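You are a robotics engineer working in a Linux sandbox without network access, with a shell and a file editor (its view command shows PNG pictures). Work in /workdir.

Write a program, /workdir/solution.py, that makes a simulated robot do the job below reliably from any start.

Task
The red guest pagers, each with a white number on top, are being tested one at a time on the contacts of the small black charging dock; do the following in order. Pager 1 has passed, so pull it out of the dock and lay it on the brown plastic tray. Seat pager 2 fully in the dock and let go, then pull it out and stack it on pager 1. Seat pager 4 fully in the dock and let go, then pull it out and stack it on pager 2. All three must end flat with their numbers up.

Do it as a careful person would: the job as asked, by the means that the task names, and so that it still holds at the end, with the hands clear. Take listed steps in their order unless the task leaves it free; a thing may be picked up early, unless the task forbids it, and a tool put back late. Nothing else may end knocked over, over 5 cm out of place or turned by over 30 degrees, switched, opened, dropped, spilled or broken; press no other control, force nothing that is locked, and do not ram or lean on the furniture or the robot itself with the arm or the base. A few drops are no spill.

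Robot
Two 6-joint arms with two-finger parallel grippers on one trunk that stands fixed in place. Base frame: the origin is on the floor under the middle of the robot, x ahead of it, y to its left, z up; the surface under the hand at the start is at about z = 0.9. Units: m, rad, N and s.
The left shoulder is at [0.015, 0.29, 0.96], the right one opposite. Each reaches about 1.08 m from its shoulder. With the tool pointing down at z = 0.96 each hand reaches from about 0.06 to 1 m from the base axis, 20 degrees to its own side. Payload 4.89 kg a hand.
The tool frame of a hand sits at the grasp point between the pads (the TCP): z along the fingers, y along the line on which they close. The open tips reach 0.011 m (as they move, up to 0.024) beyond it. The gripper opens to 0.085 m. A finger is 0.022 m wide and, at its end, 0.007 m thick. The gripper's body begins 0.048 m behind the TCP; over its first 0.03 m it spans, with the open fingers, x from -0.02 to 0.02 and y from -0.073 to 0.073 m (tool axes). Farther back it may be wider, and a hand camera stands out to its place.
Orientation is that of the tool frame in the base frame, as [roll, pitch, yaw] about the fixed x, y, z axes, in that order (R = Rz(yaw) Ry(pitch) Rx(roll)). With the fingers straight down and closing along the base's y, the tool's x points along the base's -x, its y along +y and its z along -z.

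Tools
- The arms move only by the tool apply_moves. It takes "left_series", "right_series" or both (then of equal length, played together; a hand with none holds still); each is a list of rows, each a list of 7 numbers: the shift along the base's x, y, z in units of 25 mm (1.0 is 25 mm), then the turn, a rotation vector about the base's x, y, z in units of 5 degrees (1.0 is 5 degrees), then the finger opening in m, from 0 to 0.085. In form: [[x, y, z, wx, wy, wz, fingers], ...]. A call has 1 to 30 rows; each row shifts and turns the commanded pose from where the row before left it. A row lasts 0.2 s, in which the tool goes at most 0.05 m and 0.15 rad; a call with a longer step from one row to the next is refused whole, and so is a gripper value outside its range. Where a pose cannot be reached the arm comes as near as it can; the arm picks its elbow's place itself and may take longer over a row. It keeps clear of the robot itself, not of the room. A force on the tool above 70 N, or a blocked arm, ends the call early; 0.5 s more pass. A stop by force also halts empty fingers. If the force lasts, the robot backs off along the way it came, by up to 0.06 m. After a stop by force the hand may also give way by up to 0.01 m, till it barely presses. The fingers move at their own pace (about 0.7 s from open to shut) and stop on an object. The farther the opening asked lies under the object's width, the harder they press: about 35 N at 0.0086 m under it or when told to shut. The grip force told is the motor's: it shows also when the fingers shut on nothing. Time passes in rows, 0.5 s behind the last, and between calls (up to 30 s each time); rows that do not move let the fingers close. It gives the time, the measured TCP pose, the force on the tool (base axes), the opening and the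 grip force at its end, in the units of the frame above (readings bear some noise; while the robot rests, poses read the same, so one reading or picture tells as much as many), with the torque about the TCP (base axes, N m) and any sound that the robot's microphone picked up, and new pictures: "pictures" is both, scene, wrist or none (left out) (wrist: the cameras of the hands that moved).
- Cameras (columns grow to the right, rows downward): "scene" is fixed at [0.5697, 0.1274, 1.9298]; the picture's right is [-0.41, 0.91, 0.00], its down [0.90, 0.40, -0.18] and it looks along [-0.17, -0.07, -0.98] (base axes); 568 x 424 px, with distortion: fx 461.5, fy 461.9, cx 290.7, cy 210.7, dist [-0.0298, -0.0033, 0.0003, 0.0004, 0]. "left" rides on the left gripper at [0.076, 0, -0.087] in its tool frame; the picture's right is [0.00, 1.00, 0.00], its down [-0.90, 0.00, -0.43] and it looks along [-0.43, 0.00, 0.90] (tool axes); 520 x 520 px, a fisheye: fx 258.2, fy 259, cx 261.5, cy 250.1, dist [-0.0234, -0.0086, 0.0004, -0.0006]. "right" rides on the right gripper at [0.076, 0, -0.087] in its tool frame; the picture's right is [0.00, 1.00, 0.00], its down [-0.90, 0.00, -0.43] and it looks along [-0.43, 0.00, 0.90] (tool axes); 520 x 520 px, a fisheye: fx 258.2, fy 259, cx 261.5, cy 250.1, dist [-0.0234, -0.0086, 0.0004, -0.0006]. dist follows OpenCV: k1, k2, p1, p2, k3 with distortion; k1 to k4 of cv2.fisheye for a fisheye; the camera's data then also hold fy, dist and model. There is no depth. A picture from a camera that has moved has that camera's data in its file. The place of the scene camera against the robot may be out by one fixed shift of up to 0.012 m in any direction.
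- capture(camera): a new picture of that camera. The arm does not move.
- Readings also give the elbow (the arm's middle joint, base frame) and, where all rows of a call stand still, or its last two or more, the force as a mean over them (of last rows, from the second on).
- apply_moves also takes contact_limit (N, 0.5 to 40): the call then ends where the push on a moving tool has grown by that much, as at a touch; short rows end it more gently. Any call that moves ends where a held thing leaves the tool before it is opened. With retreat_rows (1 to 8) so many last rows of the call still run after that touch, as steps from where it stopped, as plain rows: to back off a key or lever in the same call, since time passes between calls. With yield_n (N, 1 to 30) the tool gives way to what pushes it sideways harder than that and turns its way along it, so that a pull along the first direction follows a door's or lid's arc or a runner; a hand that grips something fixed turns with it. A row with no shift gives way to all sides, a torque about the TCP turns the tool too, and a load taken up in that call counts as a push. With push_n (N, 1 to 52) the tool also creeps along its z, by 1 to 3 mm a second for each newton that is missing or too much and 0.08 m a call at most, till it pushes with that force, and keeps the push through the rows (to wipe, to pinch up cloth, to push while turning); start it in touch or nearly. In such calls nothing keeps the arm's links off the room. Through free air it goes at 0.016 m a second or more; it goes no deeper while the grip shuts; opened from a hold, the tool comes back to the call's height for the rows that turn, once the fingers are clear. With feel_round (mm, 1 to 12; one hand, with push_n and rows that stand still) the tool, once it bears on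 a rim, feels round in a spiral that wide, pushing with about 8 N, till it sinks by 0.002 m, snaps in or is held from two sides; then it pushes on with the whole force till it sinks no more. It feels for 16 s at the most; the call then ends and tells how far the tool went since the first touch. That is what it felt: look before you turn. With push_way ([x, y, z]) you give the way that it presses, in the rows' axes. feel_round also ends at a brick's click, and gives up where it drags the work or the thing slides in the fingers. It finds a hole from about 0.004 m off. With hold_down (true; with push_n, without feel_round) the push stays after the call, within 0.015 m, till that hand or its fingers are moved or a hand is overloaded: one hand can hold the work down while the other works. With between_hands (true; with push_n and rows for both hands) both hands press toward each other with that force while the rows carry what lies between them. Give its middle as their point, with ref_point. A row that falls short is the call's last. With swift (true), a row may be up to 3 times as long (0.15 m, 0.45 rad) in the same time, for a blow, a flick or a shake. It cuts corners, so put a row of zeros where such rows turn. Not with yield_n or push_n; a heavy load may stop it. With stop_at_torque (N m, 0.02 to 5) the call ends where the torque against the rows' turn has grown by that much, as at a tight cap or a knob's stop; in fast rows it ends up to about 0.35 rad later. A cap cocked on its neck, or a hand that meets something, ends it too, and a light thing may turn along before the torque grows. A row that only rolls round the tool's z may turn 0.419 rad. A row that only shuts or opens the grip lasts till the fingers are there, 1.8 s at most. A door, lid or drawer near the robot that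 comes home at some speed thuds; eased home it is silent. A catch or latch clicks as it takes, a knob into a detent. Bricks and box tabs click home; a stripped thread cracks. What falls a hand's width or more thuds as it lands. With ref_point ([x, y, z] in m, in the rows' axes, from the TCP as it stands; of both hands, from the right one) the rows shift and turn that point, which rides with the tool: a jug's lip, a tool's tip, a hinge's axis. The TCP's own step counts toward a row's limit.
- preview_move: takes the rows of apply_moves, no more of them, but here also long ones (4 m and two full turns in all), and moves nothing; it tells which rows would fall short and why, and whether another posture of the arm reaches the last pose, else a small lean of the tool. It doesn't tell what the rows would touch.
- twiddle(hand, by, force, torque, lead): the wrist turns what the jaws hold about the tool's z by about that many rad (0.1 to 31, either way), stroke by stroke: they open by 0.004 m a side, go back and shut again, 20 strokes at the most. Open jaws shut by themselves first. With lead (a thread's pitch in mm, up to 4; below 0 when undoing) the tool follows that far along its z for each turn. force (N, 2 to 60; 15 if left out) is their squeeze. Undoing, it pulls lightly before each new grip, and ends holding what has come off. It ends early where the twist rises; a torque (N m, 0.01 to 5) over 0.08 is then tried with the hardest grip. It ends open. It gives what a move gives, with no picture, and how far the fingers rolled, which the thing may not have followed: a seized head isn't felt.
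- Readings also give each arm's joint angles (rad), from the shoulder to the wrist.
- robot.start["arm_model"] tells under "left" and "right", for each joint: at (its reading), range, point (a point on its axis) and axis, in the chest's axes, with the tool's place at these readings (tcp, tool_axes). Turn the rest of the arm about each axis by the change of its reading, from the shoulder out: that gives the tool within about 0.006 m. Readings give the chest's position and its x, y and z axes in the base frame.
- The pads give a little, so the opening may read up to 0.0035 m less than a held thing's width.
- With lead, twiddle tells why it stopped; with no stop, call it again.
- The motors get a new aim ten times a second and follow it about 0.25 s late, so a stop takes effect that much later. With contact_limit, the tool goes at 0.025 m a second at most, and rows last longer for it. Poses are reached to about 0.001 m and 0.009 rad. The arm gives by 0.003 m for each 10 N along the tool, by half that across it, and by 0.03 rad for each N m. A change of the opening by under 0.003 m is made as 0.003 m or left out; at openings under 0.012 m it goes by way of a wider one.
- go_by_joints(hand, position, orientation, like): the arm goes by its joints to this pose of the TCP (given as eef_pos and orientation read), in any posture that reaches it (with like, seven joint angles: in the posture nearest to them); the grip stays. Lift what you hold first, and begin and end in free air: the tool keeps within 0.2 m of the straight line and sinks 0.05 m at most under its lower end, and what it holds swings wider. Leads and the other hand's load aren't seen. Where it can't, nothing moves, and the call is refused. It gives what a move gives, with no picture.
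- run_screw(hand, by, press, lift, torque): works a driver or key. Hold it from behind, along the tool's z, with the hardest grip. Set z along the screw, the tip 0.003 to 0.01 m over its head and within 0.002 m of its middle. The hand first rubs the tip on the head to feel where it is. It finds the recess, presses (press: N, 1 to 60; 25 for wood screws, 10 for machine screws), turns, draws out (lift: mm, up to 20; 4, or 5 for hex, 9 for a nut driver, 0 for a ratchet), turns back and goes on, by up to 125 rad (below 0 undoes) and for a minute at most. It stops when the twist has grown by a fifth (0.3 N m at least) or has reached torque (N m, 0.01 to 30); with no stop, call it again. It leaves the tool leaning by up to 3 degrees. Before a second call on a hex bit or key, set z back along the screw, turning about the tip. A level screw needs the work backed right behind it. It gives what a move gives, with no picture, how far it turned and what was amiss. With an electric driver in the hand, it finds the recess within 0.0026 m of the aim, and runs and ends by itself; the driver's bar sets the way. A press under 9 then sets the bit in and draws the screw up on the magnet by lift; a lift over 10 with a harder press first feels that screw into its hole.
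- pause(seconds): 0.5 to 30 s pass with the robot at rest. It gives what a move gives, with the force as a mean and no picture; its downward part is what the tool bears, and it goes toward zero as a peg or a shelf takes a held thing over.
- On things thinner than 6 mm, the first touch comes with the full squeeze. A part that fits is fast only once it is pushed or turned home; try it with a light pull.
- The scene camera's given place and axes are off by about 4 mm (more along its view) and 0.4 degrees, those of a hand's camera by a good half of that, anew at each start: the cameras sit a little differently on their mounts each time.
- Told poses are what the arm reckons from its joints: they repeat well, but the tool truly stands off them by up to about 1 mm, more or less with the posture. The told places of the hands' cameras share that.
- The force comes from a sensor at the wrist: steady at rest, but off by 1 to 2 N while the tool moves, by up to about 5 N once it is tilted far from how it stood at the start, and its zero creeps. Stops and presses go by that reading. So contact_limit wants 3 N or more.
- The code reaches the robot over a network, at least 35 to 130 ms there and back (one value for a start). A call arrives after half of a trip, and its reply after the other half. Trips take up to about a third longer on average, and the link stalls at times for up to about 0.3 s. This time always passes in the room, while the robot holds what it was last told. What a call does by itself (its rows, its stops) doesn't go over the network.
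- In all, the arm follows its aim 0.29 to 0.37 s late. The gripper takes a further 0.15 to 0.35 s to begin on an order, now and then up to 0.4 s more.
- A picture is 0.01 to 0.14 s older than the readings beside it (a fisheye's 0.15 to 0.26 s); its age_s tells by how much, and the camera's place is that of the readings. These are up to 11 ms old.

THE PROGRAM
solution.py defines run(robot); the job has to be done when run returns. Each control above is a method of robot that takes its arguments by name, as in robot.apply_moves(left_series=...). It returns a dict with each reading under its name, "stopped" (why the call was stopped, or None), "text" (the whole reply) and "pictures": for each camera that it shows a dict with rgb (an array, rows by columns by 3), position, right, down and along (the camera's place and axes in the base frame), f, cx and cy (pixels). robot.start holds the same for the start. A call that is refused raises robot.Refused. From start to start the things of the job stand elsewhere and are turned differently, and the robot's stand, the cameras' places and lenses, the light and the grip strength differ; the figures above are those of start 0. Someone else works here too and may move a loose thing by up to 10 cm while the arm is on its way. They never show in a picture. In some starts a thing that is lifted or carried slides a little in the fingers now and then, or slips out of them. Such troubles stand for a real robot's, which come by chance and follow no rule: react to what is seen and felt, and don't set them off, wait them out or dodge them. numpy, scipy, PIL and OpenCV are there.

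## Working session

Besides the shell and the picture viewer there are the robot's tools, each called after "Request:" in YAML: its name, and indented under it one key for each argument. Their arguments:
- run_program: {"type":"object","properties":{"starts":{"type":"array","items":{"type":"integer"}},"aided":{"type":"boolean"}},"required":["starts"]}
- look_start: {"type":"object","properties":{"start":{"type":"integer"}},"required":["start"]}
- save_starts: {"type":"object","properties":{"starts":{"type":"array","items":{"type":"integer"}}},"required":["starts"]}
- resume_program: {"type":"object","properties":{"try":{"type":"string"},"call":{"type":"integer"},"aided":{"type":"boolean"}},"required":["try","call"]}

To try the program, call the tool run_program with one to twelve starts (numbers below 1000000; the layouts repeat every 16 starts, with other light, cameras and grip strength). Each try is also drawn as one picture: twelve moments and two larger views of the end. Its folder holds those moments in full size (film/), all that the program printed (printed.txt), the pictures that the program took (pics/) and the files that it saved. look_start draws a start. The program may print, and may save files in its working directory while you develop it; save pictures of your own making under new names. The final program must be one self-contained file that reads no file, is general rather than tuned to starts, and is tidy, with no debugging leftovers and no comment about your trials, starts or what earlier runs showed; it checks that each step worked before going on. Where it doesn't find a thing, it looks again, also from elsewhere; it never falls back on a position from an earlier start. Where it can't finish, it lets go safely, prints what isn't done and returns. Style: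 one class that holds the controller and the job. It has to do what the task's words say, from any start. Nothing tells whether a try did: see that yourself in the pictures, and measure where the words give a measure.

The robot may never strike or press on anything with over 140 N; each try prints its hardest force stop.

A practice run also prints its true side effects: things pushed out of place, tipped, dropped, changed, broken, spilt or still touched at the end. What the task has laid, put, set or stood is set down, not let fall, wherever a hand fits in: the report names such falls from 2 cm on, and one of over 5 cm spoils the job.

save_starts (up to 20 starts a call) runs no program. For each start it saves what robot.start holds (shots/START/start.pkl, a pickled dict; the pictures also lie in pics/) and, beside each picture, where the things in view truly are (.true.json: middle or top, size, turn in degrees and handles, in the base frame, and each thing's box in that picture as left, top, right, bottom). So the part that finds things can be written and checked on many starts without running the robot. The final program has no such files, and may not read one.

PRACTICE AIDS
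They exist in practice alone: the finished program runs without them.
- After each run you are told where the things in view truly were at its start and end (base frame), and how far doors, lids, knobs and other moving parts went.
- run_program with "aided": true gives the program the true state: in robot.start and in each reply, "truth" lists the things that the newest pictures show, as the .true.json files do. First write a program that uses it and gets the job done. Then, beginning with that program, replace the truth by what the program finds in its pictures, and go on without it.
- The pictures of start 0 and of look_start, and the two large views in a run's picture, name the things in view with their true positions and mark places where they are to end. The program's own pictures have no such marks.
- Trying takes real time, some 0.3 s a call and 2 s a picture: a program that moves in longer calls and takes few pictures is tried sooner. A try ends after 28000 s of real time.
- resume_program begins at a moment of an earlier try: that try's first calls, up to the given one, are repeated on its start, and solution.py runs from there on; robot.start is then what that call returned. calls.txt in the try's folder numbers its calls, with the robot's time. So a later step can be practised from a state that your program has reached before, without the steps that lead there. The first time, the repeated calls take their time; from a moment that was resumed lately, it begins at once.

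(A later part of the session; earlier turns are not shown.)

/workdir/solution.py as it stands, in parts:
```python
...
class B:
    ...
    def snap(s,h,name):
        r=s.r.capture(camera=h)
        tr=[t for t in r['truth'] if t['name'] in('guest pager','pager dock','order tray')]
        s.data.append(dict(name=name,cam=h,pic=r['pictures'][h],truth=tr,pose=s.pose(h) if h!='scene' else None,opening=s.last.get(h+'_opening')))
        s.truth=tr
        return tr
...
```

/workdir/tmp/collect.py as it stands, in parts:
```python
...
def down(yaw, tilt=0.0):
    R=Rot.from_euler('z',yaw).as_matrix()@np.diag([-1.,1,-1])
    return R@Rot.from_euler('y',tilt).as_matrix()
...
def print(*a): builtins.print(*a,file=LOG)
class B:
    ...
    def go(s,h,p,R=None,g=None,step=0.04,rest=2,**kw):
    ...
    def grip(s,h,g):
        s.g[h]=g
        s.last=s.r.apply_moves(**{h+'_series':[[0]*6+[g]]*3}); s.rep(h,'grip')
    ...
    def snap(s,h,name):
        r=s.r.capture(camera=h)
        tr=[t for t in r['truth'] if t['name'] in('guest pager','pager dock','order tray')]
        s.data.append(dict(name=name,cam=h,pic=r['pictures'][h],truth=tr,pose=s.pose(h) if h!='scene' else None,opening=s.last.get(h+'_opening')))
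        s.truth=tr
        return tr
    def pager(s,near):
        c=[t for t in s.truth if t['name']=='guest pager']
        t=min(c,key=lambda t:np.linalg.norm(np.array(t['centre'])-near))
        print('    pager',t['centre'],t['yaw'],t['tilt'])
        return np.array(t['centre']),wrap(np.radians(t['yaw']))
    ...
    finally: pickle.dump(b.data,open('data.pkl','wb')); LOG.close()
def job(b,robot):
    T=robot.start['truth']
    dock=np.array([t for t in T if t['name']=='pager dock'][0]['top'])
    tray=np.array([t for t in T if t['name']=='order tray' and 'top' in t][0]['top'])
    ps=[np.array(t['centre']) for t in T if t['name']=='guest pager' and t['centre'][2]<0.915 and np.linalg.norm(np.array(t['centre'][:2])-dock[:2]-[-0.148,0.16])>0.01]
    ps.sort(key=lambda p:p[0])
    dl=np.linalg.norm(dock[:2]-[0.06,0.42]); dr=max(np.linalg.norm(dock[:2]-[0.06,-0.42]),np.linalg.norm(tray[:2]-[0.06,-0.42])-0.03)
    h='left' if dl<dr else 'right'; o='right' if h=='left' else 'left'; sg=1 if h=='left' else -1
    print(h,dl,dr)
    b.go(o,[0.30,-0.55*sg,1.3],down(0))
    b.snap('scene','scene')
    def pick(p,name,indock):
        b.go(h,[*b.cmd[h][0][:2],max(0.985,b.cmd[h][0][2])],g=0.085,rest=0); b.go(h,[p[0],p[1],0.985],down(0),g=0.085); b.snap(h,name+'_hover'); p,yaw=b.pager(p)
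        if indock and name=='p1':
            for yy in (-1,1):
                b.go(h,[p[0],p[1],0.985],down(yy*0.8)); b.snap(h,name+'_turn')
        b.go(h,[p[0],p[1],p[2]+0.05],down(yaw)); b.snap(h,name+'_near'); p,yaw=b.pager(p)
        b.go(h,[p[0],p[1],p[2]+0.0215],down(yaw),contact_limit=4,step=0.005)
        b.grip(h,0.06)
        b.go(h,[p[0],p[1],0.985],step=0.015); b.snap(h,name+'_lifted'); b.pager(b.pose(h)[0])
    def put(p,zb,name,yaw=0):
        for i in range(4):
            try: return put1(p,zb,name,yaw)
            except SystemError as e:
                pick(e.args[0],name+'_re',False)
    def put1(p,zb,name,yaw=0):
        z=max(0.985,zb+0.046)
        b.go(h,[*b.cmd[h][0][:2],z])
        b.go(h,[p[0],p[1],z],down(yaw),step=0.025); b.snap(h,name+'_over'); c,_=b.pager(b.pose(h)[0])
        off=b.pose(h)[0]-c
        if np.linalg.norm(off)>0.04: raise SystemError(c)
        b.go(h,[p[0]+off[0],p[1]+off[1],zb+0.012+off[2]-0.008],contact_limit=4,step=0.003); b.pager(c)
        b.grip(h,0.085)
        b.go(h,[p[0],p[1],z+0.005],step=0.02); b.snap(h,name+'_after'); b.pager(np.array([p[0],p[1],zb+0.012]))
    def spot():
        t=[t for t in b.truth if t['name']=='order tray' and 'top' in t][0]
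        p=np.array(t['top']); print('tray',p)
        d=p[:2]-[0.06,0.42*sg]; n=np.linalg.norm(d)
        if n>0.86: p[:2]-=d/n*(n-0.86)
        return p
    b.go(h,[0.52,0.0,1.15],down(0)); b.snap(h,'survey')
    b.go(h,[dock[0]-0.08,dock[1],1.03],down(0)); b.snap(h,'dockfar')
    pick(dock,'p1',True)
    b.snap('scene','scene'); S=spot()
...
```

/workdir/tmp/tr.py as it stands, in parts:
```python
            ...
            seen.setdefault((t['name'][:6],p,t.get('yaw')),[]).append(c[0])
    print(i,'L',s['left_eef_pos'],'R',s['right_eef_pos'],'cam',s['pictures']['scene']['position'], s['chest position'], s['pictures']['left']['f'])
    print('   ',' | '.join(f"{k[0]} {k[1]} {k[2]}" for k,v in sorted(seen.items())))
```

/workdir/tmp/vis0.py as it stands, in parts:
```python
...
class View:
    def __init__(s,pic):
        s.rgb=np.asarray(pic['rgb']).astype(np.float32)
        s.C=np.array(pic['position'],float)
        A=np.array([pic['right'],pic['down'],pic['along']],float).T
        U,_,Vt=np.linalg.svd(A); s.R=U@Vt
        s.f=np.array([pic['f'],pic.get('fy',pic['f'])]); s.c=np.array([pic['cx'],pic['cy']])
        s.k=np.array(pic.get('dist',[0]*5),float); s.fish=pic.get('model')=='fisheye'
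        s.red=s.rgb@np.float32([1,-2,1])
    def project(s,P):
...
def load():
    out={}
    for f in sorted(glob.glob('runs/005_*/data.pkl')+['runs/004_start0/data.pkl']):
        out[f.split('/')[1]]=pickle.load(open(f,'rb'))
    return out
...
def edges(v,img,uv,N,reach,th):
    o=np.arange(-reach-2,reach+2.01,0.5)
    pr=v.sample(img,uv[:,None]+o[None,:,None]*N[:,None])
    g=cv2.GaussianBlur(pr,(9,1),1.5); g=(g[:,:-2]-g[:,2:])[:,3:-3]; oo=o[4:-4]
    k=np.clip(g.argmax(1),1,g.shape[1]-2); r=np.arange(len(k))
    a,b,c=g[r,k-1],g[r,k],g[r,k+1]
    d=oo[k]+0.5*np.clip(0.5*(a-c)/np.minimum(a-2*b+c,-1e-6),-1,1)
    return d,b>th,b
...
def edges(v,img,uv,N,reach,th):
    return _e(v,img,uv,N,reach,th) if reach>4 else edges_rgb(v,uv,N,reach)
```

View /workdir/tmp/m.png

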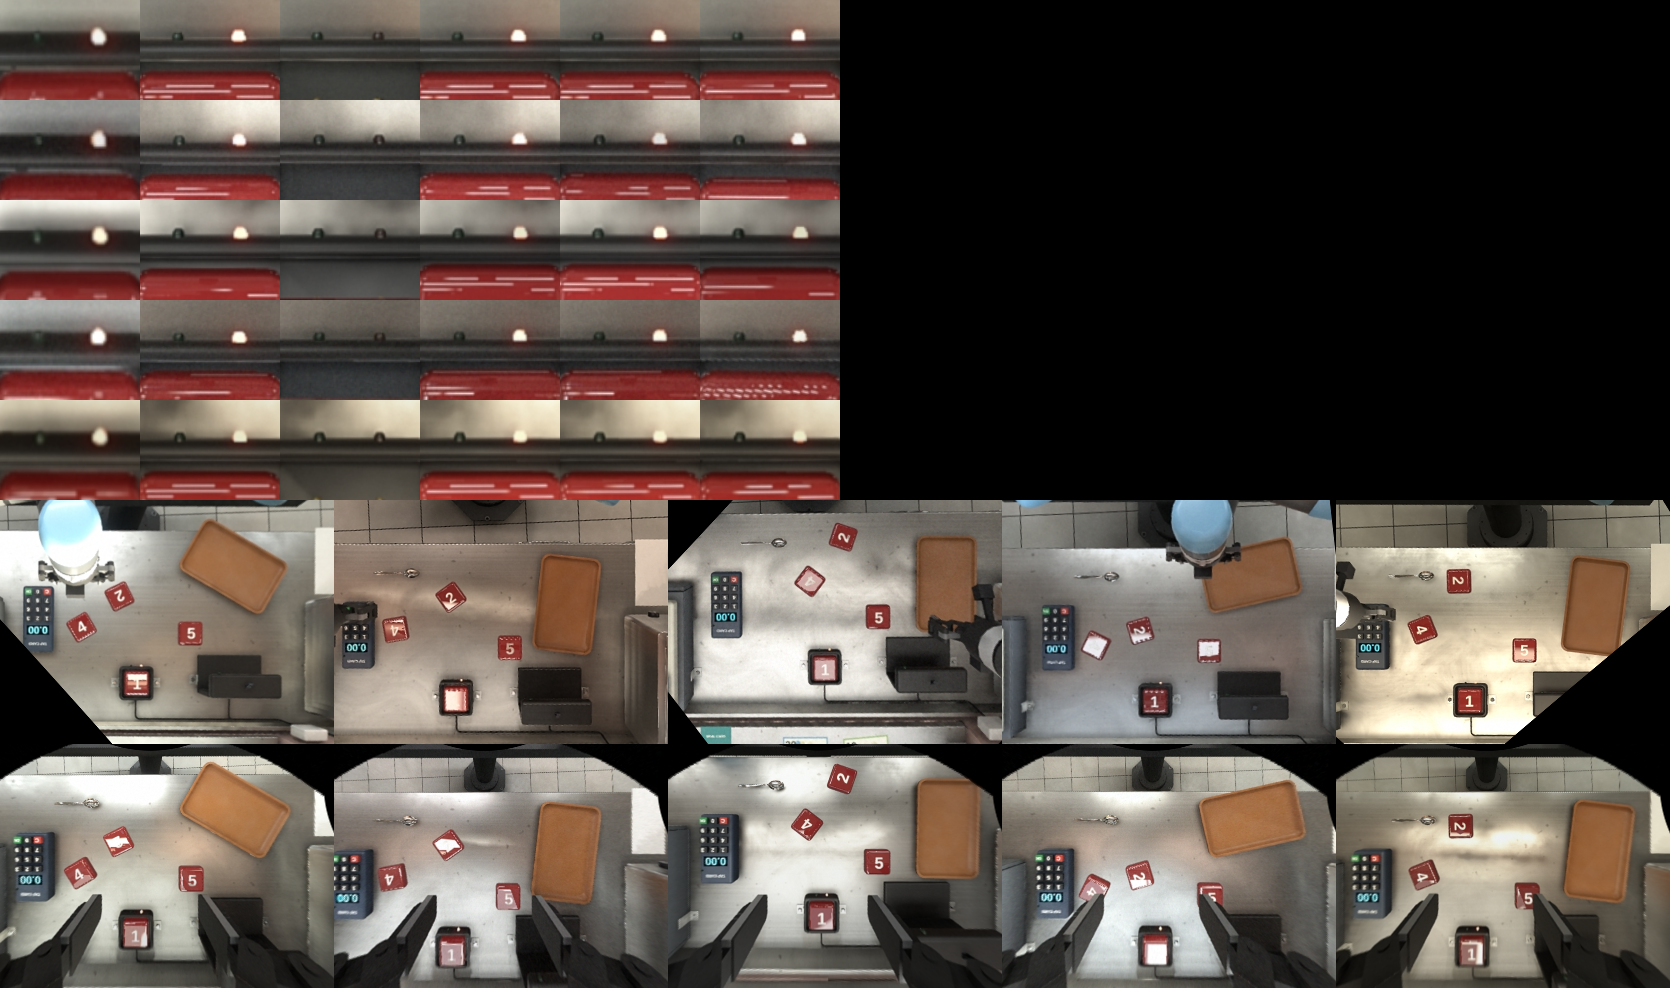

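```bash
cd /workdir
python3 - <<'E'
s=open('tmp/collect.py').read()
s=s[:s.index('def job(')]
s+='''
def job(b,robot):
    T=robot.start['truth']
    dock=np.array([t for t in T if t['name']=='pager dock'][0]['top'])
    tr=[t for t in T if t['name']=='order tray' and 'top' in t][0]; tray=np.array(tr['top'])
    p5=dock+[-0.148,0.16,0.002]
    ps=[np.array(t['centre']) for t in T if t['name']=='guest pager' and t['centre'][2]<0.915 and np.linalg.norm(np.array(t['centre'][:2])-p5[:2])>0.01]
    ps.sort(key=lambda p:p[0]); P={1:dock+[0,0,.011],2:ps[0],4:ps[1],5:p5}
    h='left'
    b.go('right',[0.30,-0.55,1.3],down(0))
    def pick(n):
        p=P[n]
        b.go(h,[*b.cmd[h][0][:2],1.02],g=0.085,rest=0); b.go(h,[p[0],p[1],1.0],down(0)); b.snap(h,'h'); p,yaw=b.pager(p)
        b.go(h,[p[0],p[1],p[2]+0.05],down(yaw))
        b.go(h,[p[0],p[1],p[2]+0.0215],down(yaw),contact_limit=4,step=0.005)
        b.grip(h,0.06)
        b.go(h,[p[0],p[1],1.0],step=0.02)
    def put(n,q,zb,yaw=0):
        pick(n); b.go(h,[q[0],q[1],1.0],down(yaw)); b.go(h,[q[0],q[1],zb+0.03],contact_limit=4,step=0.005); b.grip(h,0.085); b.go(h,[q[0],q[1],1.0])
    def drop(n,q,zb,yaw,name):
        pick(n); b.go(h,[q[0],q[1],1.0],down(yaw)); b.go(h,[q[0],q[1],zb+0.0335]); b.grip(h,0.085); b.go(h,[q[0],q[1],1.02])
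        b.snap(h,'x'); print(name,n); c,_=b.pager(np.array([q[0],q[1],zb]))
        for k,(dx,dy,z,yw) in enumerate([(0,0,1.01,0),(0.06,0,1.01,0),(0.03,0.05,1.02,1.0),(0.03,-0.05,1.02,-1.0),(0.0,0,1.10,0)]):
            b.go(h,[c[0]+dx,c[1]+dy,z],down(yw)); b.snap(h,f'{name}_{n}_{k}'); b.data[-1]['target']=c
    X=np.array([1.,0,0]); Y=np.array([0,1.,0]); ty=np.radians(tr['yaw']); V=np.array([-np.sin(ty),np.cos(ty),0])
    case=round(robot.start['left_eef_pos'][0],2)
    if case==0.59:
        put(1,tray,0.904); put(5,tray,0.928); drop(4,tray+0.043*X,0.964,0,'stack2'); drop(2,dock-0.02*X,0.937,0.05,'well')
    elif case==0.50 and dock[0]<0.73:
        put(1,tray,0.904); drop(2,tray+0.045*X+0.01*Y,0.94,0.1,'stack1'); drop(4,dock-0.062*X+0.02*Y,0.937,0.3,'dockrim'); drop(5,tray-0.095*Y-0.07*X,0.937,0.4,'trayrim')
    else:
        drop(1,p5+0.045*X-0.02*Y,0.937,0.35,'onfive'); drop(2,dock-0.012*X+0.012*Y,0.937,0.15,'well')
        pick(4); b.go(h,[0.5,0.1,1.15],down(0,1.0)); b.go('right',[0.45,-0.15,1.10],down(0)); b.go(h,[0.45,0.0,1.15],down(-np.pi/2,-1.4)); b.snap('right','under'); b.snap('scene','under')
        b.go('right',[0.30,-0.55,1.3],down(0)); b.go(h,[0.5,0.0,1.0],down(0)); b.go(h,[0.5,0,0.93],contact_limit=4,step=0.005); b.grip(h,0.085); b.go(h,[0.5,0,1.0])
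    b.go(h,[*b.cmd[h][0][:2],1.1]); b.go(h,[0.30,0.55,1.3],down(0)); b.snap('scene','end')
'''
open('solution.py','w').write(s)
E
cp solution.py tmp/dropexp.py
```

```text
(no output)
```

Request:
run_program:
  starts: [1,3,8]
  aided: true

```text
start 1: the program ran to its end; ended at 119 s after 70 calls; force stops 0; side effects: pager was pushed out of place; picture: runs/007_start1/film.png
truly, at the start (base frame, m): guest pager middle [0.768, -0.04, 0.921], turned 90.0 degrees; order tray top [0.419, 0.248, 0.903], turned 60.0 degrees; guest pager middle [0.511, -0.091, 0.912], turned -63.0 degrees; pager dock top [0.768, -0.04, 0.91], turned -90.0 degrees; guest pager middle [0.603, -0.203, 0.912], turned 121.0 degrees; checker switch middle [0.761, 0.24, 1.025], turned to -26.0 degrees (shut -26.0, open 26.0); guest pager middle [0.62, 0.12, 0.912], turned 90.0 degrees; reader seven key middle [0.528, -0.303, 0.936], slid to -0.0 (shut 0.0, open 0.004); reader clear key middle [0.502, -0.303, 0.936], slid to -0.0 (shut 0.0, open 0.004); reader four key middle [0.554, -0.303, 0.936], slid to -0.0 (shut 0.0, open 0.004); reader one key middle [0.58, -0.303, 0.936], slid to -0.0 (shut 0.0, open 0.004); reader eight key middle [0.528, -0.33, 0.936], slid to -0.0 (shut 0.0, open 0.004); reader zero key middle [0.502, -0.33, 0.936], slid to -0.0 (shut 0.0, open 0.004); order tray middle [0.419, 0.248, 0.907], turned 60.0 degrees; reader five key middle [0.554, -0.33, 0.936], slid to -0.0 (shut 0.0, open 0.004); reader two key middle [0.58, -0.33, 0.936], slid to -0.0 (shut 0.0, open 0.004)
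truly, at the end (base frame, m): guest pager middle [0.418, 0.247, 0.916], turned 90.0 degrees; order tray top [0.419, 0.248, 0.903], turned 60.0 degrees; guest pager middle [0.754, -0.042, 0.931], turned -89.0 degrees; pager dock top [0.768, -0.04, 0.91], turned -90.0 degrees; guest pager middle [0.504, 0.288, 0.94], turned 64.0 degrees; bain marie heat dial middle [0.514, 0.53, 0.95], turned to 270.0 degrees (shut 270.0, open 0.0); paper napkin middle [0.398, 0.548, 0.9], its own corners [[0.498, 0.5, 0.9], [0.498, 0.5, 0.901], [0.298, 0.5, 0.9], [0.298, 0.5, 0.9]], 51% lying open; juice key middle [0.612, -0.588, 1.024], slid to -0.0 (shut 0.0, open 0.004); soda key middle [0.612, -0.63, 1.024], slid to -0.0 (shut 0.0, open 0.004); pan lid middle [0.687, 0.567, 1.13], turned -90.0 degrees; clear key middle [0.612, -0.672, 1.024], slid to -0.0 (shut 0.0, open 0.004); cash key middle [0.612, -0.714, 1.024], slid to -0.0 (shut 0.0, open 0.004)
truly, parts that move: checker switch turns from -26 (shut) to 26 (open) degrees: -26 at the start, -26 to -26 on the way, -26 at the end; reader seven key slides from 0 (shut) to 4 (open) mm: -0 at the start, -0 to -0 on the way, -0 at the end; reader clear key slides from 0 (shut) to 4 (open) mm: -0 at the start, -0 to -0 on the way, -0 at the end; reader four key slides from 0 (shut) to 4 (open) mm: -0 at the start, -0 to -0 on the way, -0 at the end; reader one key slides from 0 (shut) to 4 (open) mm: -0 at the start, -0 to -0 on the way, -0 at the end; reader eight key slides from 0 (shut) to 4 (open) mm: -0 at the start, -0 to -0 on the way, -0 at the end; reader zero key slides from 0 (shut) to 4 (open) mm: -0 at the start, -0 to -0 on the way, -0 at the end; reader five key slides from 0 (shut) to 4 (open) mm: -0 at the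 start, -0 to -0 on the way, -0 at the end

start 3: the program ran to its end; ended at 128 s after 81 calls; force stops 0; side effects: pager was pushed out of place; picture: runs/007_start3/film.png
truly, at the start (base frame, m): guest pager middle [0.718, 0.01, 0.921], turned 90.0 degrees; order tray top [0.474, 0.374, 0.903], turned -1.0 degrees; guest pager middle [0.332, 0.068, 0.912], turned 161.0 degrees; pager dock top [0.718, 0.01, 0.91], turned -90.0 degrees; guest pager middle [0.463, -0.032, 0.912], turned -127.0 degrees; reader one key middle [0.53, -0.253, 0.936], slid to -0.0 (shut 0.0, open 0.004); reader four key middle [0.504, -0.253, 0.936], slid to -0.0 (shut 0.0, open 0.004); reader seven key middle [0.478, -0.253, 0.936], slid to -0.0 (shut 0.0, open 0.004); reader two key middle [0.53, -0.28, 0.936], slid to -0.0 (shut 0.0, open 0.004); reader five key middle [0.504, -0.28, 0.936], slid to -0.0 (shut 0.0, open 0.004); reader clear key middle [0.452, -0.253, 0.936], slid to -0.0 (shut 0.0, open 0.004); reader eight key middle [0.478, -0.28, 0.936], slid to -0.0 (shut 0.0, open 0.004); reader zero key middle [0.452, -0.28, 0.936], slid to -0.0 (shut 0.0, open 0.004); reader three key middle [0.53, -0.307, 0.936], slid to -0.0 (shut 0.0, open 0.004); reader six key middle [0.504, -0.307, 0.936], slid to -0.0 (shut 0.0, open 0.004); card reader middle [0.53, -0.28, 0.916], turned -90.0 degrees
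truly, at the end (base frame, m): guest pager middle [0.475, 0.374, 0.916], turned 90.0 degrees; order tray top [0.474, 0.374, 0.903], turned -1.0 degrees; guest pager middle [0.559, 0.397, 0.916], turned -178.0 degrees; pager dock top [0.718, 0.01, 0.91], turned -90.0 degrees; guest pager middle [0.62, 0.027, 0.912], turned -95.0 degrees; juice key middle [0.562, -0.538, 1.024], slid to -0.0 (shut 0.0, open 0.004); soda key middle [0.562, -0.58, 1.024], slid to -0.0 (shut 0.0, open 0.004); bain marie heat dial middle [0.464, 0.58, 0.95], turned to 270.0 degrees (shut 270.0, open 0.0); clear key middle [0.562, -0.622, 1.024], slid to -0.0 (shut 0.0, open 0.004); pan lid middle [0.637, 0.617, 1.13], turned -90.0 degrees; cash key middle [0.562, -0.664, 1.024], slid to -0.0 (shut 0.0, open 0.004); paper napkin middle [0.348, 0.598, 0.9], its own corners [[0.448, 0.55, 0.9], [0.448, 0.55, 0.901], [0.248, 0.55, 0.9], [0.248, 0.55, 0.9]], 51% lying open; burger key middle [0.61, -0.538, 1.024], slid to -0.0 (shut 0.0, open 0.004); hot dog key middle [0.61, -0.58, 1.024], slid to -0.0 (shut 0.0, open 0.004); ayran key middle [0.61, -0.622, 1.024], slid to -0.0 (shut 0.0, open 0.004); food pan middle [0.637, 0.617, 1.063], turned -90.0 degrees
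truly, parts that move: reader one key slides from 0 (shut) to 4 (open) mm: -0 at the start, -0 to -0 on the way, -0 at the end; reader four key slides from 0 (shut) to 4 (open) mm: -0 at the start, -0 to -0 on the way, -0 at the end; reader seven key slides from 0 (shut) to 4 (open) mm: -0 at the start, -0 to -0 on the way, -0 at the end; reader two key slides from 0 (shut) to 4 (open) mm: -0 at the start, -0 to -0 on the way, -0 at the end; reader five key slides from 0 (shut) to 4 (open) mm: -0 at the start, -0 to -0 on the way, -0 at the end; reader clear key slides from 0 (shut) to 4 (open) mm: -0 at the start, -0 to -0 on the way, -0 at the end; reader eight key slides from 0 (shut) to 4 (open) mm: -0 at the start, -0 to -0 on the way, -0 at the end; reader zero key slides from 0 (shut) to 4 (open) mm: -0 at the start, -0 to -0 on the way, -0 at the end

start 8: the program ran to its end; ended at 113 s after 65 calls; force stops 2, the hardest at 91 N; side effects: none; picture: runs/007_start8/film.png
truly, at the start (base frame, m): guest pager middle [0.768, 0.01, 0.921], turned 90.0 degrees; order tray top [0.487, 0.391, 0.903], turned -171.0 degrees; guest pager middle [0.505, 0.089, 0.912], turned 49.0 degrees; pager dock top [0.768, 0.01, 0.91], turned -90.0 degrees; guest pager middle [0.574, -0.094, 0.912], turned 55.0 degrees; teaspoon middle [0.398, -0.17, 0.907], turned 90.0 degrees; reader clear key middle [0.502, -0.253, 0.936], slid to -0.0 (shut 0.0, open 0.004); reader seven key middle [0.528, -0.253, 0.936], slid to -0.0 (shut 0.0, open 0.004); reader four key middle [0.554, -0.253, 0.936], slid to -0.0 (shut 0.0, open 0.004); reader zero key middle [0.502, -0.28, 0.936], slid to -0.0 (shut 0.0, open 0.004); reader eight key middle [0.528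, -0.28, 0.936], slid to -0.0 (shut 0.0, open 0.004); reader one key middle [0.58, -0.253, 0.936], slid to -0.0 (shut 0.0, open 0.004); reader five key middle [0.554, -0.28, 0.936], slid to -0.0 (shut 0.0, open 0.004); reader ok key middle [0.502, -0.307, 0.936], slid to -0.0 (shut 0.0, open 0.004); reader two key middle [0.58, -0.28, 0.936], slid to -0.0 (shut 0.0, open 0.004); reader nine key middle [0.528, -0.307, 0.936], slid to -0.0 (shut 0.0, open 0.004)
truly, at the end (base frame, m): guest pager middle [0.693, 0.155, 0.923], turned 91.0 degrees; order tray top [0.487, 0.391, 0.903], turned -171.0 degrees; guest pager middle [0.407, 0.088, 0.912], turned 49.0 degrees; pager dock top [0.768, 0.01, 0.91], turned -90.0 degrees; guest pager middle [0.499, -0.001, 0.912], turned 91.0 degrees; bain marie heat dial middle [0.514, 0.58, 0.95], turned to 270.0 degrees (shut 270.0, open 0.0); paper napkin middle [0.398, 0.598, 0.9], its own corners [[0.498, 0.55, 0.9], [0.498, 0.55, 0.901], [0.298, 0.55, 0.9], [0.298, 0.55, 0.9]], 51% lying open; juice key middle [0.612, -0.538, 1.024], slid to -0.0 (shut 0.0, open 0.004); soda key middle [0.612, -0.58, 1.024], slid to -0.0 (shut 0.0, open 0.004); clear key middle [0.612, -0.622, 1.024], slid to -0.0 (shut 0.0, open 0.004); cash key middle [0.612, -0.664, 1.024], slid to -0.0 (shut 0.0, open 0.004); pan lid middle [0.687, 0.617, 1.13], turned -90.0 degrees
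truly, parts that move: reader clear key slides from 0 (shut) to 4 (open) mm: -0 at the start, -0 to -0 on the way, -0 at the end; reader seven key slides from 0 (shut) to 4 (open) mm: -0 at the start, -0 to -0 on the way, -0 at the end; reader four key slides from 0 (shut) to 4 (open) mm: -0 at the start, -0 to -0 on the way, -0 at the end; reader zero key slides from 0 (shut) to 4 (open) mm: -0 at the start, -0 to -0 on the way, -0 at the end; reader eight key slides from 0 (shut) to 4 (open) mm: -0 at the start, -0 to -0 on the way, -0 at the end; reader one key slides from 0 (shut) to 4 (open) mm: -0 at the start, -0 to -0 on the way, -0 at the end; reader five key slides from 0 (shut) to 4 (open) mm: -0 at the start, -0 to -0 on the way, -0 at the end; reader ok key slides from 0 (shut) to 4 (open) mm: -0 at the start, -0 to -0 on the way, -0 at the end
```

```bash
cd /workdir; for s in 1 3 8; do grep -A1 -E "^(stack|well|dockrim|trayrim|onfive)" runs/007_start$s/log.txt | grep -v '^--' | paste - -; done; grep -n -E "above|70 N|blocked|force stop|left the tool" runs/007_start8/log.txt | cut -c1-220; cat > tmp/m4.py <<'E'
import sys; sys.path.insert(0,'tmp')
from vis0 import *
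ims=[]
for s in (1,3,8):
    for d in pickle.load(open(f'runs/007_start{s}/data.pkl','rb')):
        if (d['name'].endswith('_2') and 'target' in d) or (d['name']=='under' and d['cam']=='right'):
            v=View(d['pic']); c=v.project(d.get('target',np.array([0.45,0.02,1.15]))).astype(int); c=np.clip(c,100,420)
            im=cv2.resize(v.rgb[c[1]-100:c[1]+100,c[0]-100:c[0]+100,::-1].astype(np.uint8),(400,400),interpolation=cv2.INTER_CUBIC)
            cv2.putText(im,d['name'],(5,20),0,.7,(0,255,255),2); ims.append(im)
while len(ims)%4: ims.append(ims[0]*0)
cv2.imwrite('tmp/m.png',np.vstack([np.hstack(ims[i:i+4]) for i in range(0,len(ims),4)]))
E
python3 tmp/m4.py
```

```text
stack2 4	    pager [0.418, 0.248, 0.94] 89.0 0
well 2	    pager [0.754, -0.042, 0.931] -89.0 15
stack1 2	    pager [0.559, 0.397, 0.916] -178.0 0
dockrim 4	    pager [0.62, 0.027, 0.912] -95.0 0
trayrim 5	    pager [0.393, 0.268, 0.921] 111.0 12
onfive 1	    pager [0.693, 0.155, 0.923] 91.0 20
well 2	    pager [0.693, 0.155, 0.923] 91.0 20
```

View /workdir/tmp/m.png

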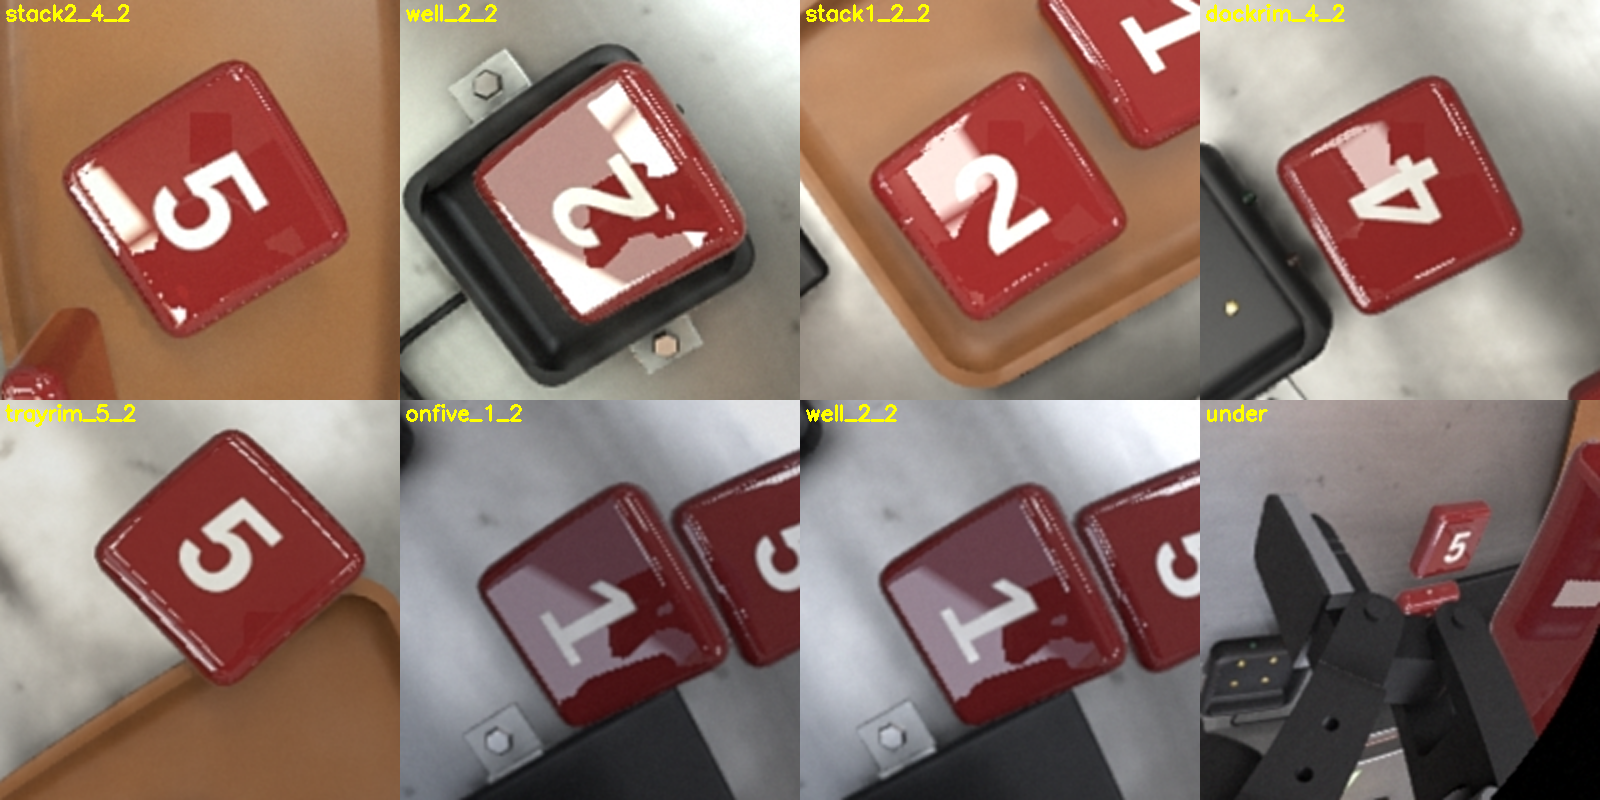

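```bash
cd /workdir; grep -n -B1 "stopped" runs/007_start8/log.txt | grep -v "as much as" | cut -c1-330; grep -n -A3 "^go .0.505" runs/007_start8/log.txt | cut -c1-120 | head -12; python3 - <<'E'
import cv2,glob,numpy as np
f=sorted(glob.glob('runs/007_start8/film/*')); print([x.split('/')[-1] for x in f])
E
```

```text
15-go [0.693 0.155 1.01 ] t 24.3 [0.6926, 0.1555, 1.0095] F [0.0, -0.2, 0.2] o 0.0853 0.1 []
16:go [0.753 0.155 1.01 ] t 26.0 [0.7251, 0.1549, 1.0096] F [-5.0, 0.1, 2.8] o 0.0853 0.5 ['stops so far: 1, the hardest at 91 N', 'stopped in row 4 (left hand): the force on the tool passed its limit at 91 N (the readings are from after the stop); the commanded pose is now the measured one']
--
33-go [0.693 0.155 1.01 ] t 56.9 [0.6912, 0.1534, 1.0094] F [0.3, 0.0, -0.5] o 0.0853 0.1 ['stops so far: 1, the hardest at 91 N']
34:go [0.753 0.155 1.01 ] t 58.7 [0.7266, 0.1527, 1.0092] F [-5.9, 0.7, 2.5] o 0.0853 0.6 ['stops so far: 2, the hardest at 91 N', 'stopped in row 4 (left hand): the force on the tool passed its limit at 82 N (the readings are from after the stop); the commanded pose is now the measured one']
--
49-go [0.5 0.  1. ] t 100.1 [0.4975, -0.0015, 0.9982] F [0.0, -0.4, -0.4] o 0.0743 34.3 ['stops so far: 2, the hardest at 91 N']
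21:go [0.505 0.089 1.   ] t 39.5 [0.5035, 0.088, 1.0] F [0.1, 0.2, -0.1] o 0.0853 0.1 ['stops so far: 1, the hardest at 
22-    pager [0.505, 0.089, 0.912] 49.0 0
23:go [0.505 0.089 0.962] t 41.8 [0.5034, 0.0881, 0.9617] F [-0.2, 0.3, -0.1] o 0.0853 0.1 ['stops so far: 1, the hardes
24:go [0.505  0.089  0.9335] t 44.1 [0.5034, 0.0879, 0.9335] F [-0.2, -0.1, 0.1] o 0.0853 0.1 ['stops so far: 1, the har
25-grip None t 46.0 [0.5034, 0.0879, 0.9335] F [-0.2, -0.3, 0.2] o 0.0601 0.0 ['stops so far: 1, the hardest at 91 N']
26:go [0.505 0.089 1.   ] t 47.9 [0.5033, 0.0882, 0.9996] F [0.0, -0.1, -0.9] o 0.0601 0.0 ['stops so far: 1, the hardes
27-go [0.756 0.022 1.   ] t 50.4 [0.7542, 0.0208, 1.0] F [-0.3, 0.2, -0.2] o 0.0601 0.1 ['stops so far: 1, the hardest a
28-go [0.756  0.022  0.9705] t 51.6 [0.7542, 0.0207, 0.9704] F [-0.6, 0.0, 0.4] o 0.0601 0.1 ['stops so far: 1, the hard
29-grip None t 53.5 [0.7541, 0.0207, 0.9704] F [-0.4, 0.0, 0.0] o 0.0853 0.1 ['stops so far: 1, the hardest at 91 N']
['00_0s.png', '01_12s.png', '02_24s.png', '03_33s.png', '04_46s.png', '05_57s.png', '06_72s.png', '07_87s.png', '08_92s.png', '09_100s.png', '10_113s.png', '11_113s.png']
```

```bash
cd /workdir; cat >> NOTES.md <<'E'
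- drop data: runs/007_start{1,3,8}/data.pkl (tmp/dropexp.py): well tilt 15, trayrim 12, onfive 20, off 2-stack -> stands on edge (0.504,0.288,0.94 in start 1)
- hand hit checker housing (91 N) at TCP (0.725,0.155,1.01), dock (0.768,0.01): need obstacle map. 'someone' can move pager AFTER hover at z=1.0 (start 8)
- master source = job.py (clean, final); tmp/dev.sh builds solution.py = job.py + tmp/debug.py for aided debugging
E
cat > job.py <<'E'
"""Tests guest pagers in their charging dock and stacks them on the tray.

Poses are 4 x 4 matrices in the base frame. A pager's z axis leaves through its number.
"""
from itertools import product
from types import SimpleNamespace

import cv2
import numpy as np
from scipy.ndimage import distance_transform_edt, maximum_filter, maximum_filter1d
from scipy.spatial.transform import Rotation

HANDS = ("left", "right")
SIDE = {"left": 1, "right": -1}
PASSED, TO_TEST = 1, (2, 4)

WIDE, THICK = 0.072, 0.024
DOCK_WIDE, DOCK_HIGH, DOCK_FLOOR = 0.100, 0.025, 0.009
DOCK_LAMPS = np.array([[-0.0525, 0.015, -0.0005], [-0.0525, -0.015, -0.0005]])
TRAY_OUTER, TRAY_INNER = np.array([0.28, 0.17]), np.array([0.25, 0.14])
TRAY_HIGH, TRAY_FLOOR = 0.014, 0.004

OPEN, SHUT = 0.085, 0.062
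TIP_OPEN, TIP_SHUT, FINGER = 0.011, 0.016, 0.011
CAMERA = np.array([0.076, 0.0, -0.087])
SHALLOW, DEEP = 0.0065, 0.015
HOVER, CLEAR = 0.032, 0.012

CELL = 0.005
GRID = np.moveaxis(np.mgrid[0.2:1.0:CELL, -0.6:0.7:CELL], 0, -1)
LAYERS = np.arange(0.01, 0.15, 0.01)

# Outlines of the printed numbers in mm, with the stroke on the left of each line.
DIGITS = {
    1: [[(-2.3, 15.5), (-9.7, 10.8), (-9.7, 5.9), (-2.3, 10.3), (-2.3, -11), (-10, -11),
         (-10, -15.7), (11.2, -15.7), (11.2, -11), (4.1, -11), (4.1, 15.5)]],
    2: [[(-5.8, 14.8), (-9.4, 11.6), (-10.8, 7.1), (-4.8, 6.8), (-3.1, 9.9), (-0.1, 10.9),
         (3.1, 9.3), (3.7, 5.9), (1.9, 2.8), (-4.8, -3.2), (-9.2, -8), (-11.2, -11.4),
         (-11.2, -15.6), (10.6, -15.6), (10.6, -10.6), (-3.9, -10.6), (-2.3, -8.2), (5.4, -1.8),
         (8.8, 2.2), (10.1, 5.6), (10.1, 8.8), (7.6, 13.6), (3.3, 15.6), (-1.1, 15.9)]],
    4: [[(0.9, 15.7), (-12.1, -4.5), (-12.1, -9.3), (2.3, -9.3), (2.3, -15.6), (8.3, -15.6),
         (8.3, -9.3), (12.4, -9.3), (12.4, -4.4), (8.3, -4.4), (8.3, 15.7)],
        [(2.3, 9.3), (2.3, -4.3), (-6.6, -4.3)]],
    5: [[(-9.2, 15.6), (-10.6, -1.8), (-4.6, -1.8), (-2.5, -0.2), (1.2, -0.4), (3.9, -2.9),
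         (4.4, -5.9), (3.4, -9), (0, -10.8), (-3.2, -9.8), (-5, -7), (-11.2, -7.5), (-8.3, -13.6),
         (-4.5, -15.6), (1.9, -16), (7.6, -13.5), (10.3, -9.8), (11.1, -5), (10, 0), (5.8, 4.4),
         (1.5, 5.2), (-4.3, 3.6), (-3.8, 10.6), (9.3, 10.6), (9.3, 15.6)]],
}


def shift(x=0.0, y=0.0, z=0.0):
    pose = np.eye(4)
    pose[:3, 3] = x, y, z
    return pose


def turn(x=0.0, y=0.0, z=0.0):
    pose = np.eye(4)
    pose[:3, :3] = Rotation.from_rotvec([x, y, z]).as_matrix()
    return pose


def flat(x, y, z, yaw=0.0):
    return shift(x, y, z) @ turn(z=yaw)


def pointing_down(x, y, z, yaw=0.0):
    return flat(x, y, z, yaw) @ turn(y=np.pi)


def place(pose, points):
    return np.asarray(points) @ pose[:3, :3].T + pose[:3, 3]


def yaw_of(pose):
    return np.arctan2(pose[1, 0] - pose[0, 1], pose[0, 0] + pose[1, 1])


def tilt_of(pose):
    return np.arccos(np.clip(pose[2, 2], -1, 1))


def apart(a, b):
    return np.linalg.norm(a[:3, 3] - b[:3, 3])


def angle_between(a, b):
    return np.arccos(np.clip((np.sum(a[:3, :3] * b[:3, :3]) - 1) / 2, -1, 1))


def swing_and_yaw(tool):
    """Splits a tool's orientation into its lean from straight down and its yaw."""
    upright = tool @ turn(y=np.pi)
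    yaw = yaw_of(upright)
    return np.r_[Rotation.from_matrix((upright @ turn(z=-yaw))[:3, :3]).as_rotvec()[:2], yaw]


def rounded_box(wide, high, corner, upper, lower):
    """Points on a square box with rounded corners and rounded upper and lower edges."""
    points = []
    for (sign, edge), rise in product(((1, upper), (-1, lower)), np.linspace(0, np.pi / 2, 6)):
        radius = corner - edge + edge * np.cos(rise)
        z = sign * (high / 2 - edge + edge * np.sin(rise))
        arc = [(wide / 2 - corner + radius * np.cos(a), wide / 2 - corner + radius * np.sin(a), z)
               for a in np.linspace(0, np.pi / 2, 7)]
        points += [place(quarter, arc) for quarter in QUARTERS]
    return np.vstack(points)


def stroke_edges(outlines):
    """Points along a number's outline on the pager's top, and the ways out of the stroke."""
    points, normals = [], []
    for outline in outlines:
        corners = np.array(outline) / 1000
        for a, b in zip(corners, np.roll(corners, -1, 0)):
            length = np.linalg.norm(b - a)
            count = max(1, int(length / 0.0015) - 1)
            for k in range(count):
                points.append([*(a + (b - a) * (k + 1) / (count + 1)), THICK / 2])
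                normals.append([(b - a)[1] / length, (a - b)[0] / length, 0])
    return np.array(points), np.array(normals)


def hand_points():
    """Points that bound the gripper and its camera, in the tool frame."""
    sections = [(FINGER, OPEN / 2, TIP_OPEN), (FINGER, OPEN / 2 + 0.007, TIP_OPEN),
                (FINGER, WIDE / 2 + 0.004, TIP_SHUT), (0.013, 0.06, -0.02), (0.02, 0.073, -0.048),
                (0.02, 0.073, -0.078), (0.045, 0.03, -0.07), (0.05, 0.05, -0.14)]
    points = [(i * x, j * y, z) for x, y, z in sections for i in (-1, 0, 1) for j in (-1, 1)]
    points += [(x, y, -0.07) for x in (-0.075, 0.1) for y in (-0.02, 0.02)]
    return np.array(points)


QUARTERS = [turn(z=k * np.pi / 2) for k in range(4)]
PAGER_SHAPE = rounded_box(WIDE, THICK, 0.010, 0.0098, 0.0098)
DOCK_SHAPE = rounded_box(DOCK_WIDE, DOCK_HIGH, 0.012, 0.002, 0.004)
PAGER_POINTS = np.array(list(product(*[np.linspace(-WIDE / 2, WIDE / 2, 5)] * 2,
                                     (-THICK / 2, THICK / 2))))
HAND_POINTS = hand_points()
STROKES = {number: stroke_edges(outlines) for number, outlines in DIGITS.items()}
ANY_WAY, LEVEL, ON_PLANE = [0, 1, 2, 3, 4, 5], [0, 1, 2, 5], [0, 1, 5]


class PagerJob:
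    """The controller of both arms and the job itself."""

    def __init__(self, robot):
        self.robot = robot
        self.reading = robot.start
        self.arms = {hand: self.arm_geometry(hand) for hand in HANDS}
        self.aim = {hand: self.tool(hand) for hand in HANDS}
        self.fingers = {hand: OPEN for hand in HANDS}
        self.hand = None
        self.held = None
        self.grasp = None
        self.level = 0.9
        self.gain = {}
        self.sight = {"left": 0.0, "right": 0.0, "scene": 0.0}
        self.views_of_voxel = np.zeros((len(LAYERS), *GRID[::2, ::2].shape[:2]))
        self.views_through_voxel = np.zeros_like(self.views_of_voxel)
        self.dock = None
        self.dock_by_hand = {}
        self.lamp_works = False
        self.tray = None
        self.counter = None
        self.pagers = {}
        self.patches = []
        self.read_close = set()
        self.set_down = set()

    # ---- Cameras

    def make_view(self, camera, picture):
        rgb = np.asarray(picture["rgb"], np.float32)
        if camera not in self.gain:
            pixels = rgb.reshape(-1, 3)
            pixels = pixels[(pixels.min(1) > 70) & (pixels.max(1) < 245)]
            self.gain[camera] = 1 / np.median(pixels / pixels.mean(1, keepdims=True), 0)
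        burnt = np.clip((rgb.min(2, keepdims=True) - 200) / 50, 0, 1)
        rgb = (rgb * (self.gain[camera] * (1 - burnt) + burnt)).astype(np.float32)
        axes = np.array([picture["right"], picture["down"], picture["along"]], float).T
        axes = Rotation.from_matrix(axes).as_matrix()
        return SimpleNamespace(
            camera=camera, rgb=rgb, red=rgb @ np.float32([1, -2, 1]), axes=axes,
            eye=np.array(picture["position"], float) + self.sight[camera] * axes[:, 2],
            focal=np.array([picture["f"], picture["fy"]]), dist=np.array(picture["dist"], float),
            centre=np.array([picture["cx"], picture["cy"]]), fisheye=picture["model"] == "fisheye",
            tool=self.tool(camera) if camera in HANDS else None,
            holding=self.held is not None and camera == self.hand)

    def look(self, camera=None):
        camera = camera or self.hand
        view = self.make_view(camera, self.robot.capture(camera=camera)["pictures"][camera])
        if camera in HANDS:
            self.carve(view)
        return view

    @staticmethod
    def project(view, points):
        x, y, z = np.moveaxis((points - view.eye) @ view.axes, -1, 0)
        k = view.dist
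        if view.fisheye:
            radius = np.hypot(x, y) + 1e-12
            angle = np.minimum(np.arctan2(radius, z), 1.5)
            scale = angle * np.polyval([k[3], k[2], k[1], k[0], 1], angle ** 2) / radius
            u, v = x * scale, y * scale
        else:
            x, y = x / z, y / z
            square = x * x + y * y
            scale = np.polyval([k[4], k[1], k[0], 1], square)
            u = x * scale + 2 * k[2] * x * y + k[3] * (square + 2 * x * x)
            v = y * scale + 2 * k[3] * x * y + k[2] * (square + 2 * y * y)
        return np.stack([u, v], -1) * view.focal + view.centre

    @staticmethod
    def sample(image, pixels):
        pixels = np.asarray(pixels, np.float32)
        rows = pixels.reshape(-1, pixels.shape[-2], 2)
        values = cv2.remap(image, rows[..., 0], rows[..., 1], cv2.INTER_LINEAR)
        return values.reshape(pixels.shape[:-1] + image.shape[2:])

    def visible(self, view, points):
        """Which points lie in the picture and are not behind the camera's own hand."""
        pixels = self.project(view, points)
        size = np.array(view.rgb.shape[1::-1])
        inside = np.all((pixels > 2) & (pixels < size - 3), -1)
        if view.tool is None:
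            return inside
        inside &= np.linalg.norm(pixels - (size - 1) / 2, axis=-1) < 0.47 * size[0]
        x, y, z = np.moveaxis((points - view.eye) @ view.tool[:3, :3], -1, 0)
        if view.holding:
            return inside & (x > -0.3 * z)
        return inside & ((x > -0.6 * z) | ((np.abs(y) < 0.4 * z) & (x > -1.25 * z)))

    def from_above(self, view, grid, z):
        """The picture laid onto a level plane, and where that plane is visible."""
        points = np.dstack([grid, np.full(grid.shape[:2], z)])
        return self.sample(view.rgb, self.project(view, points)), self.visible(view, points)

    # ---- Fitting shapes to pictures

    def outline(self, view, shape, pose, count=120):
        """Points of a convex shape on its outline in the picture, and the ways out of it."""
        rays = place(pose, shape) - view.eye
        ahead = (pose[:3, 3] - view.eye) / np.linalg.norm(pose[:3, 3] - view.eye)
        across = np.cross(view.axes[:, 1], ahead)
        across /= np.linalg.norm(across)
        image = rays @ np.array([across, np.cross(ahead, across)]).T / (rays @ ahead)[:, None]
        hull = cv2.convexHull(np.float32(1000 * image), returnPoints=False)[:, 0]
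        hull = np.r_[hull, hull[0]]
        run = np.r_[0, np.cumsum(np.linalg.norm(np.diff(image[hull], axis=0), axis=1))]
        steps = (np.arange(count) + 0.5) / count * run[-1]
        points = place(pose, np.array([np.interp(steps, run, c) for c in shape[hull].T]).T)
        pixels = self.project(view, points)
        normals = (np.roll(pixels, -1, 0) - np.roll(pixels, 1, 0))[:, ::-1] * [1, -1]
        normals /= np.linalg.norm(normals, axis=1, keepdims=True) + 1e-9
        return points, pixels, normals * np.sign(np.sum(normals * (pixels - pixels.mean(0))))

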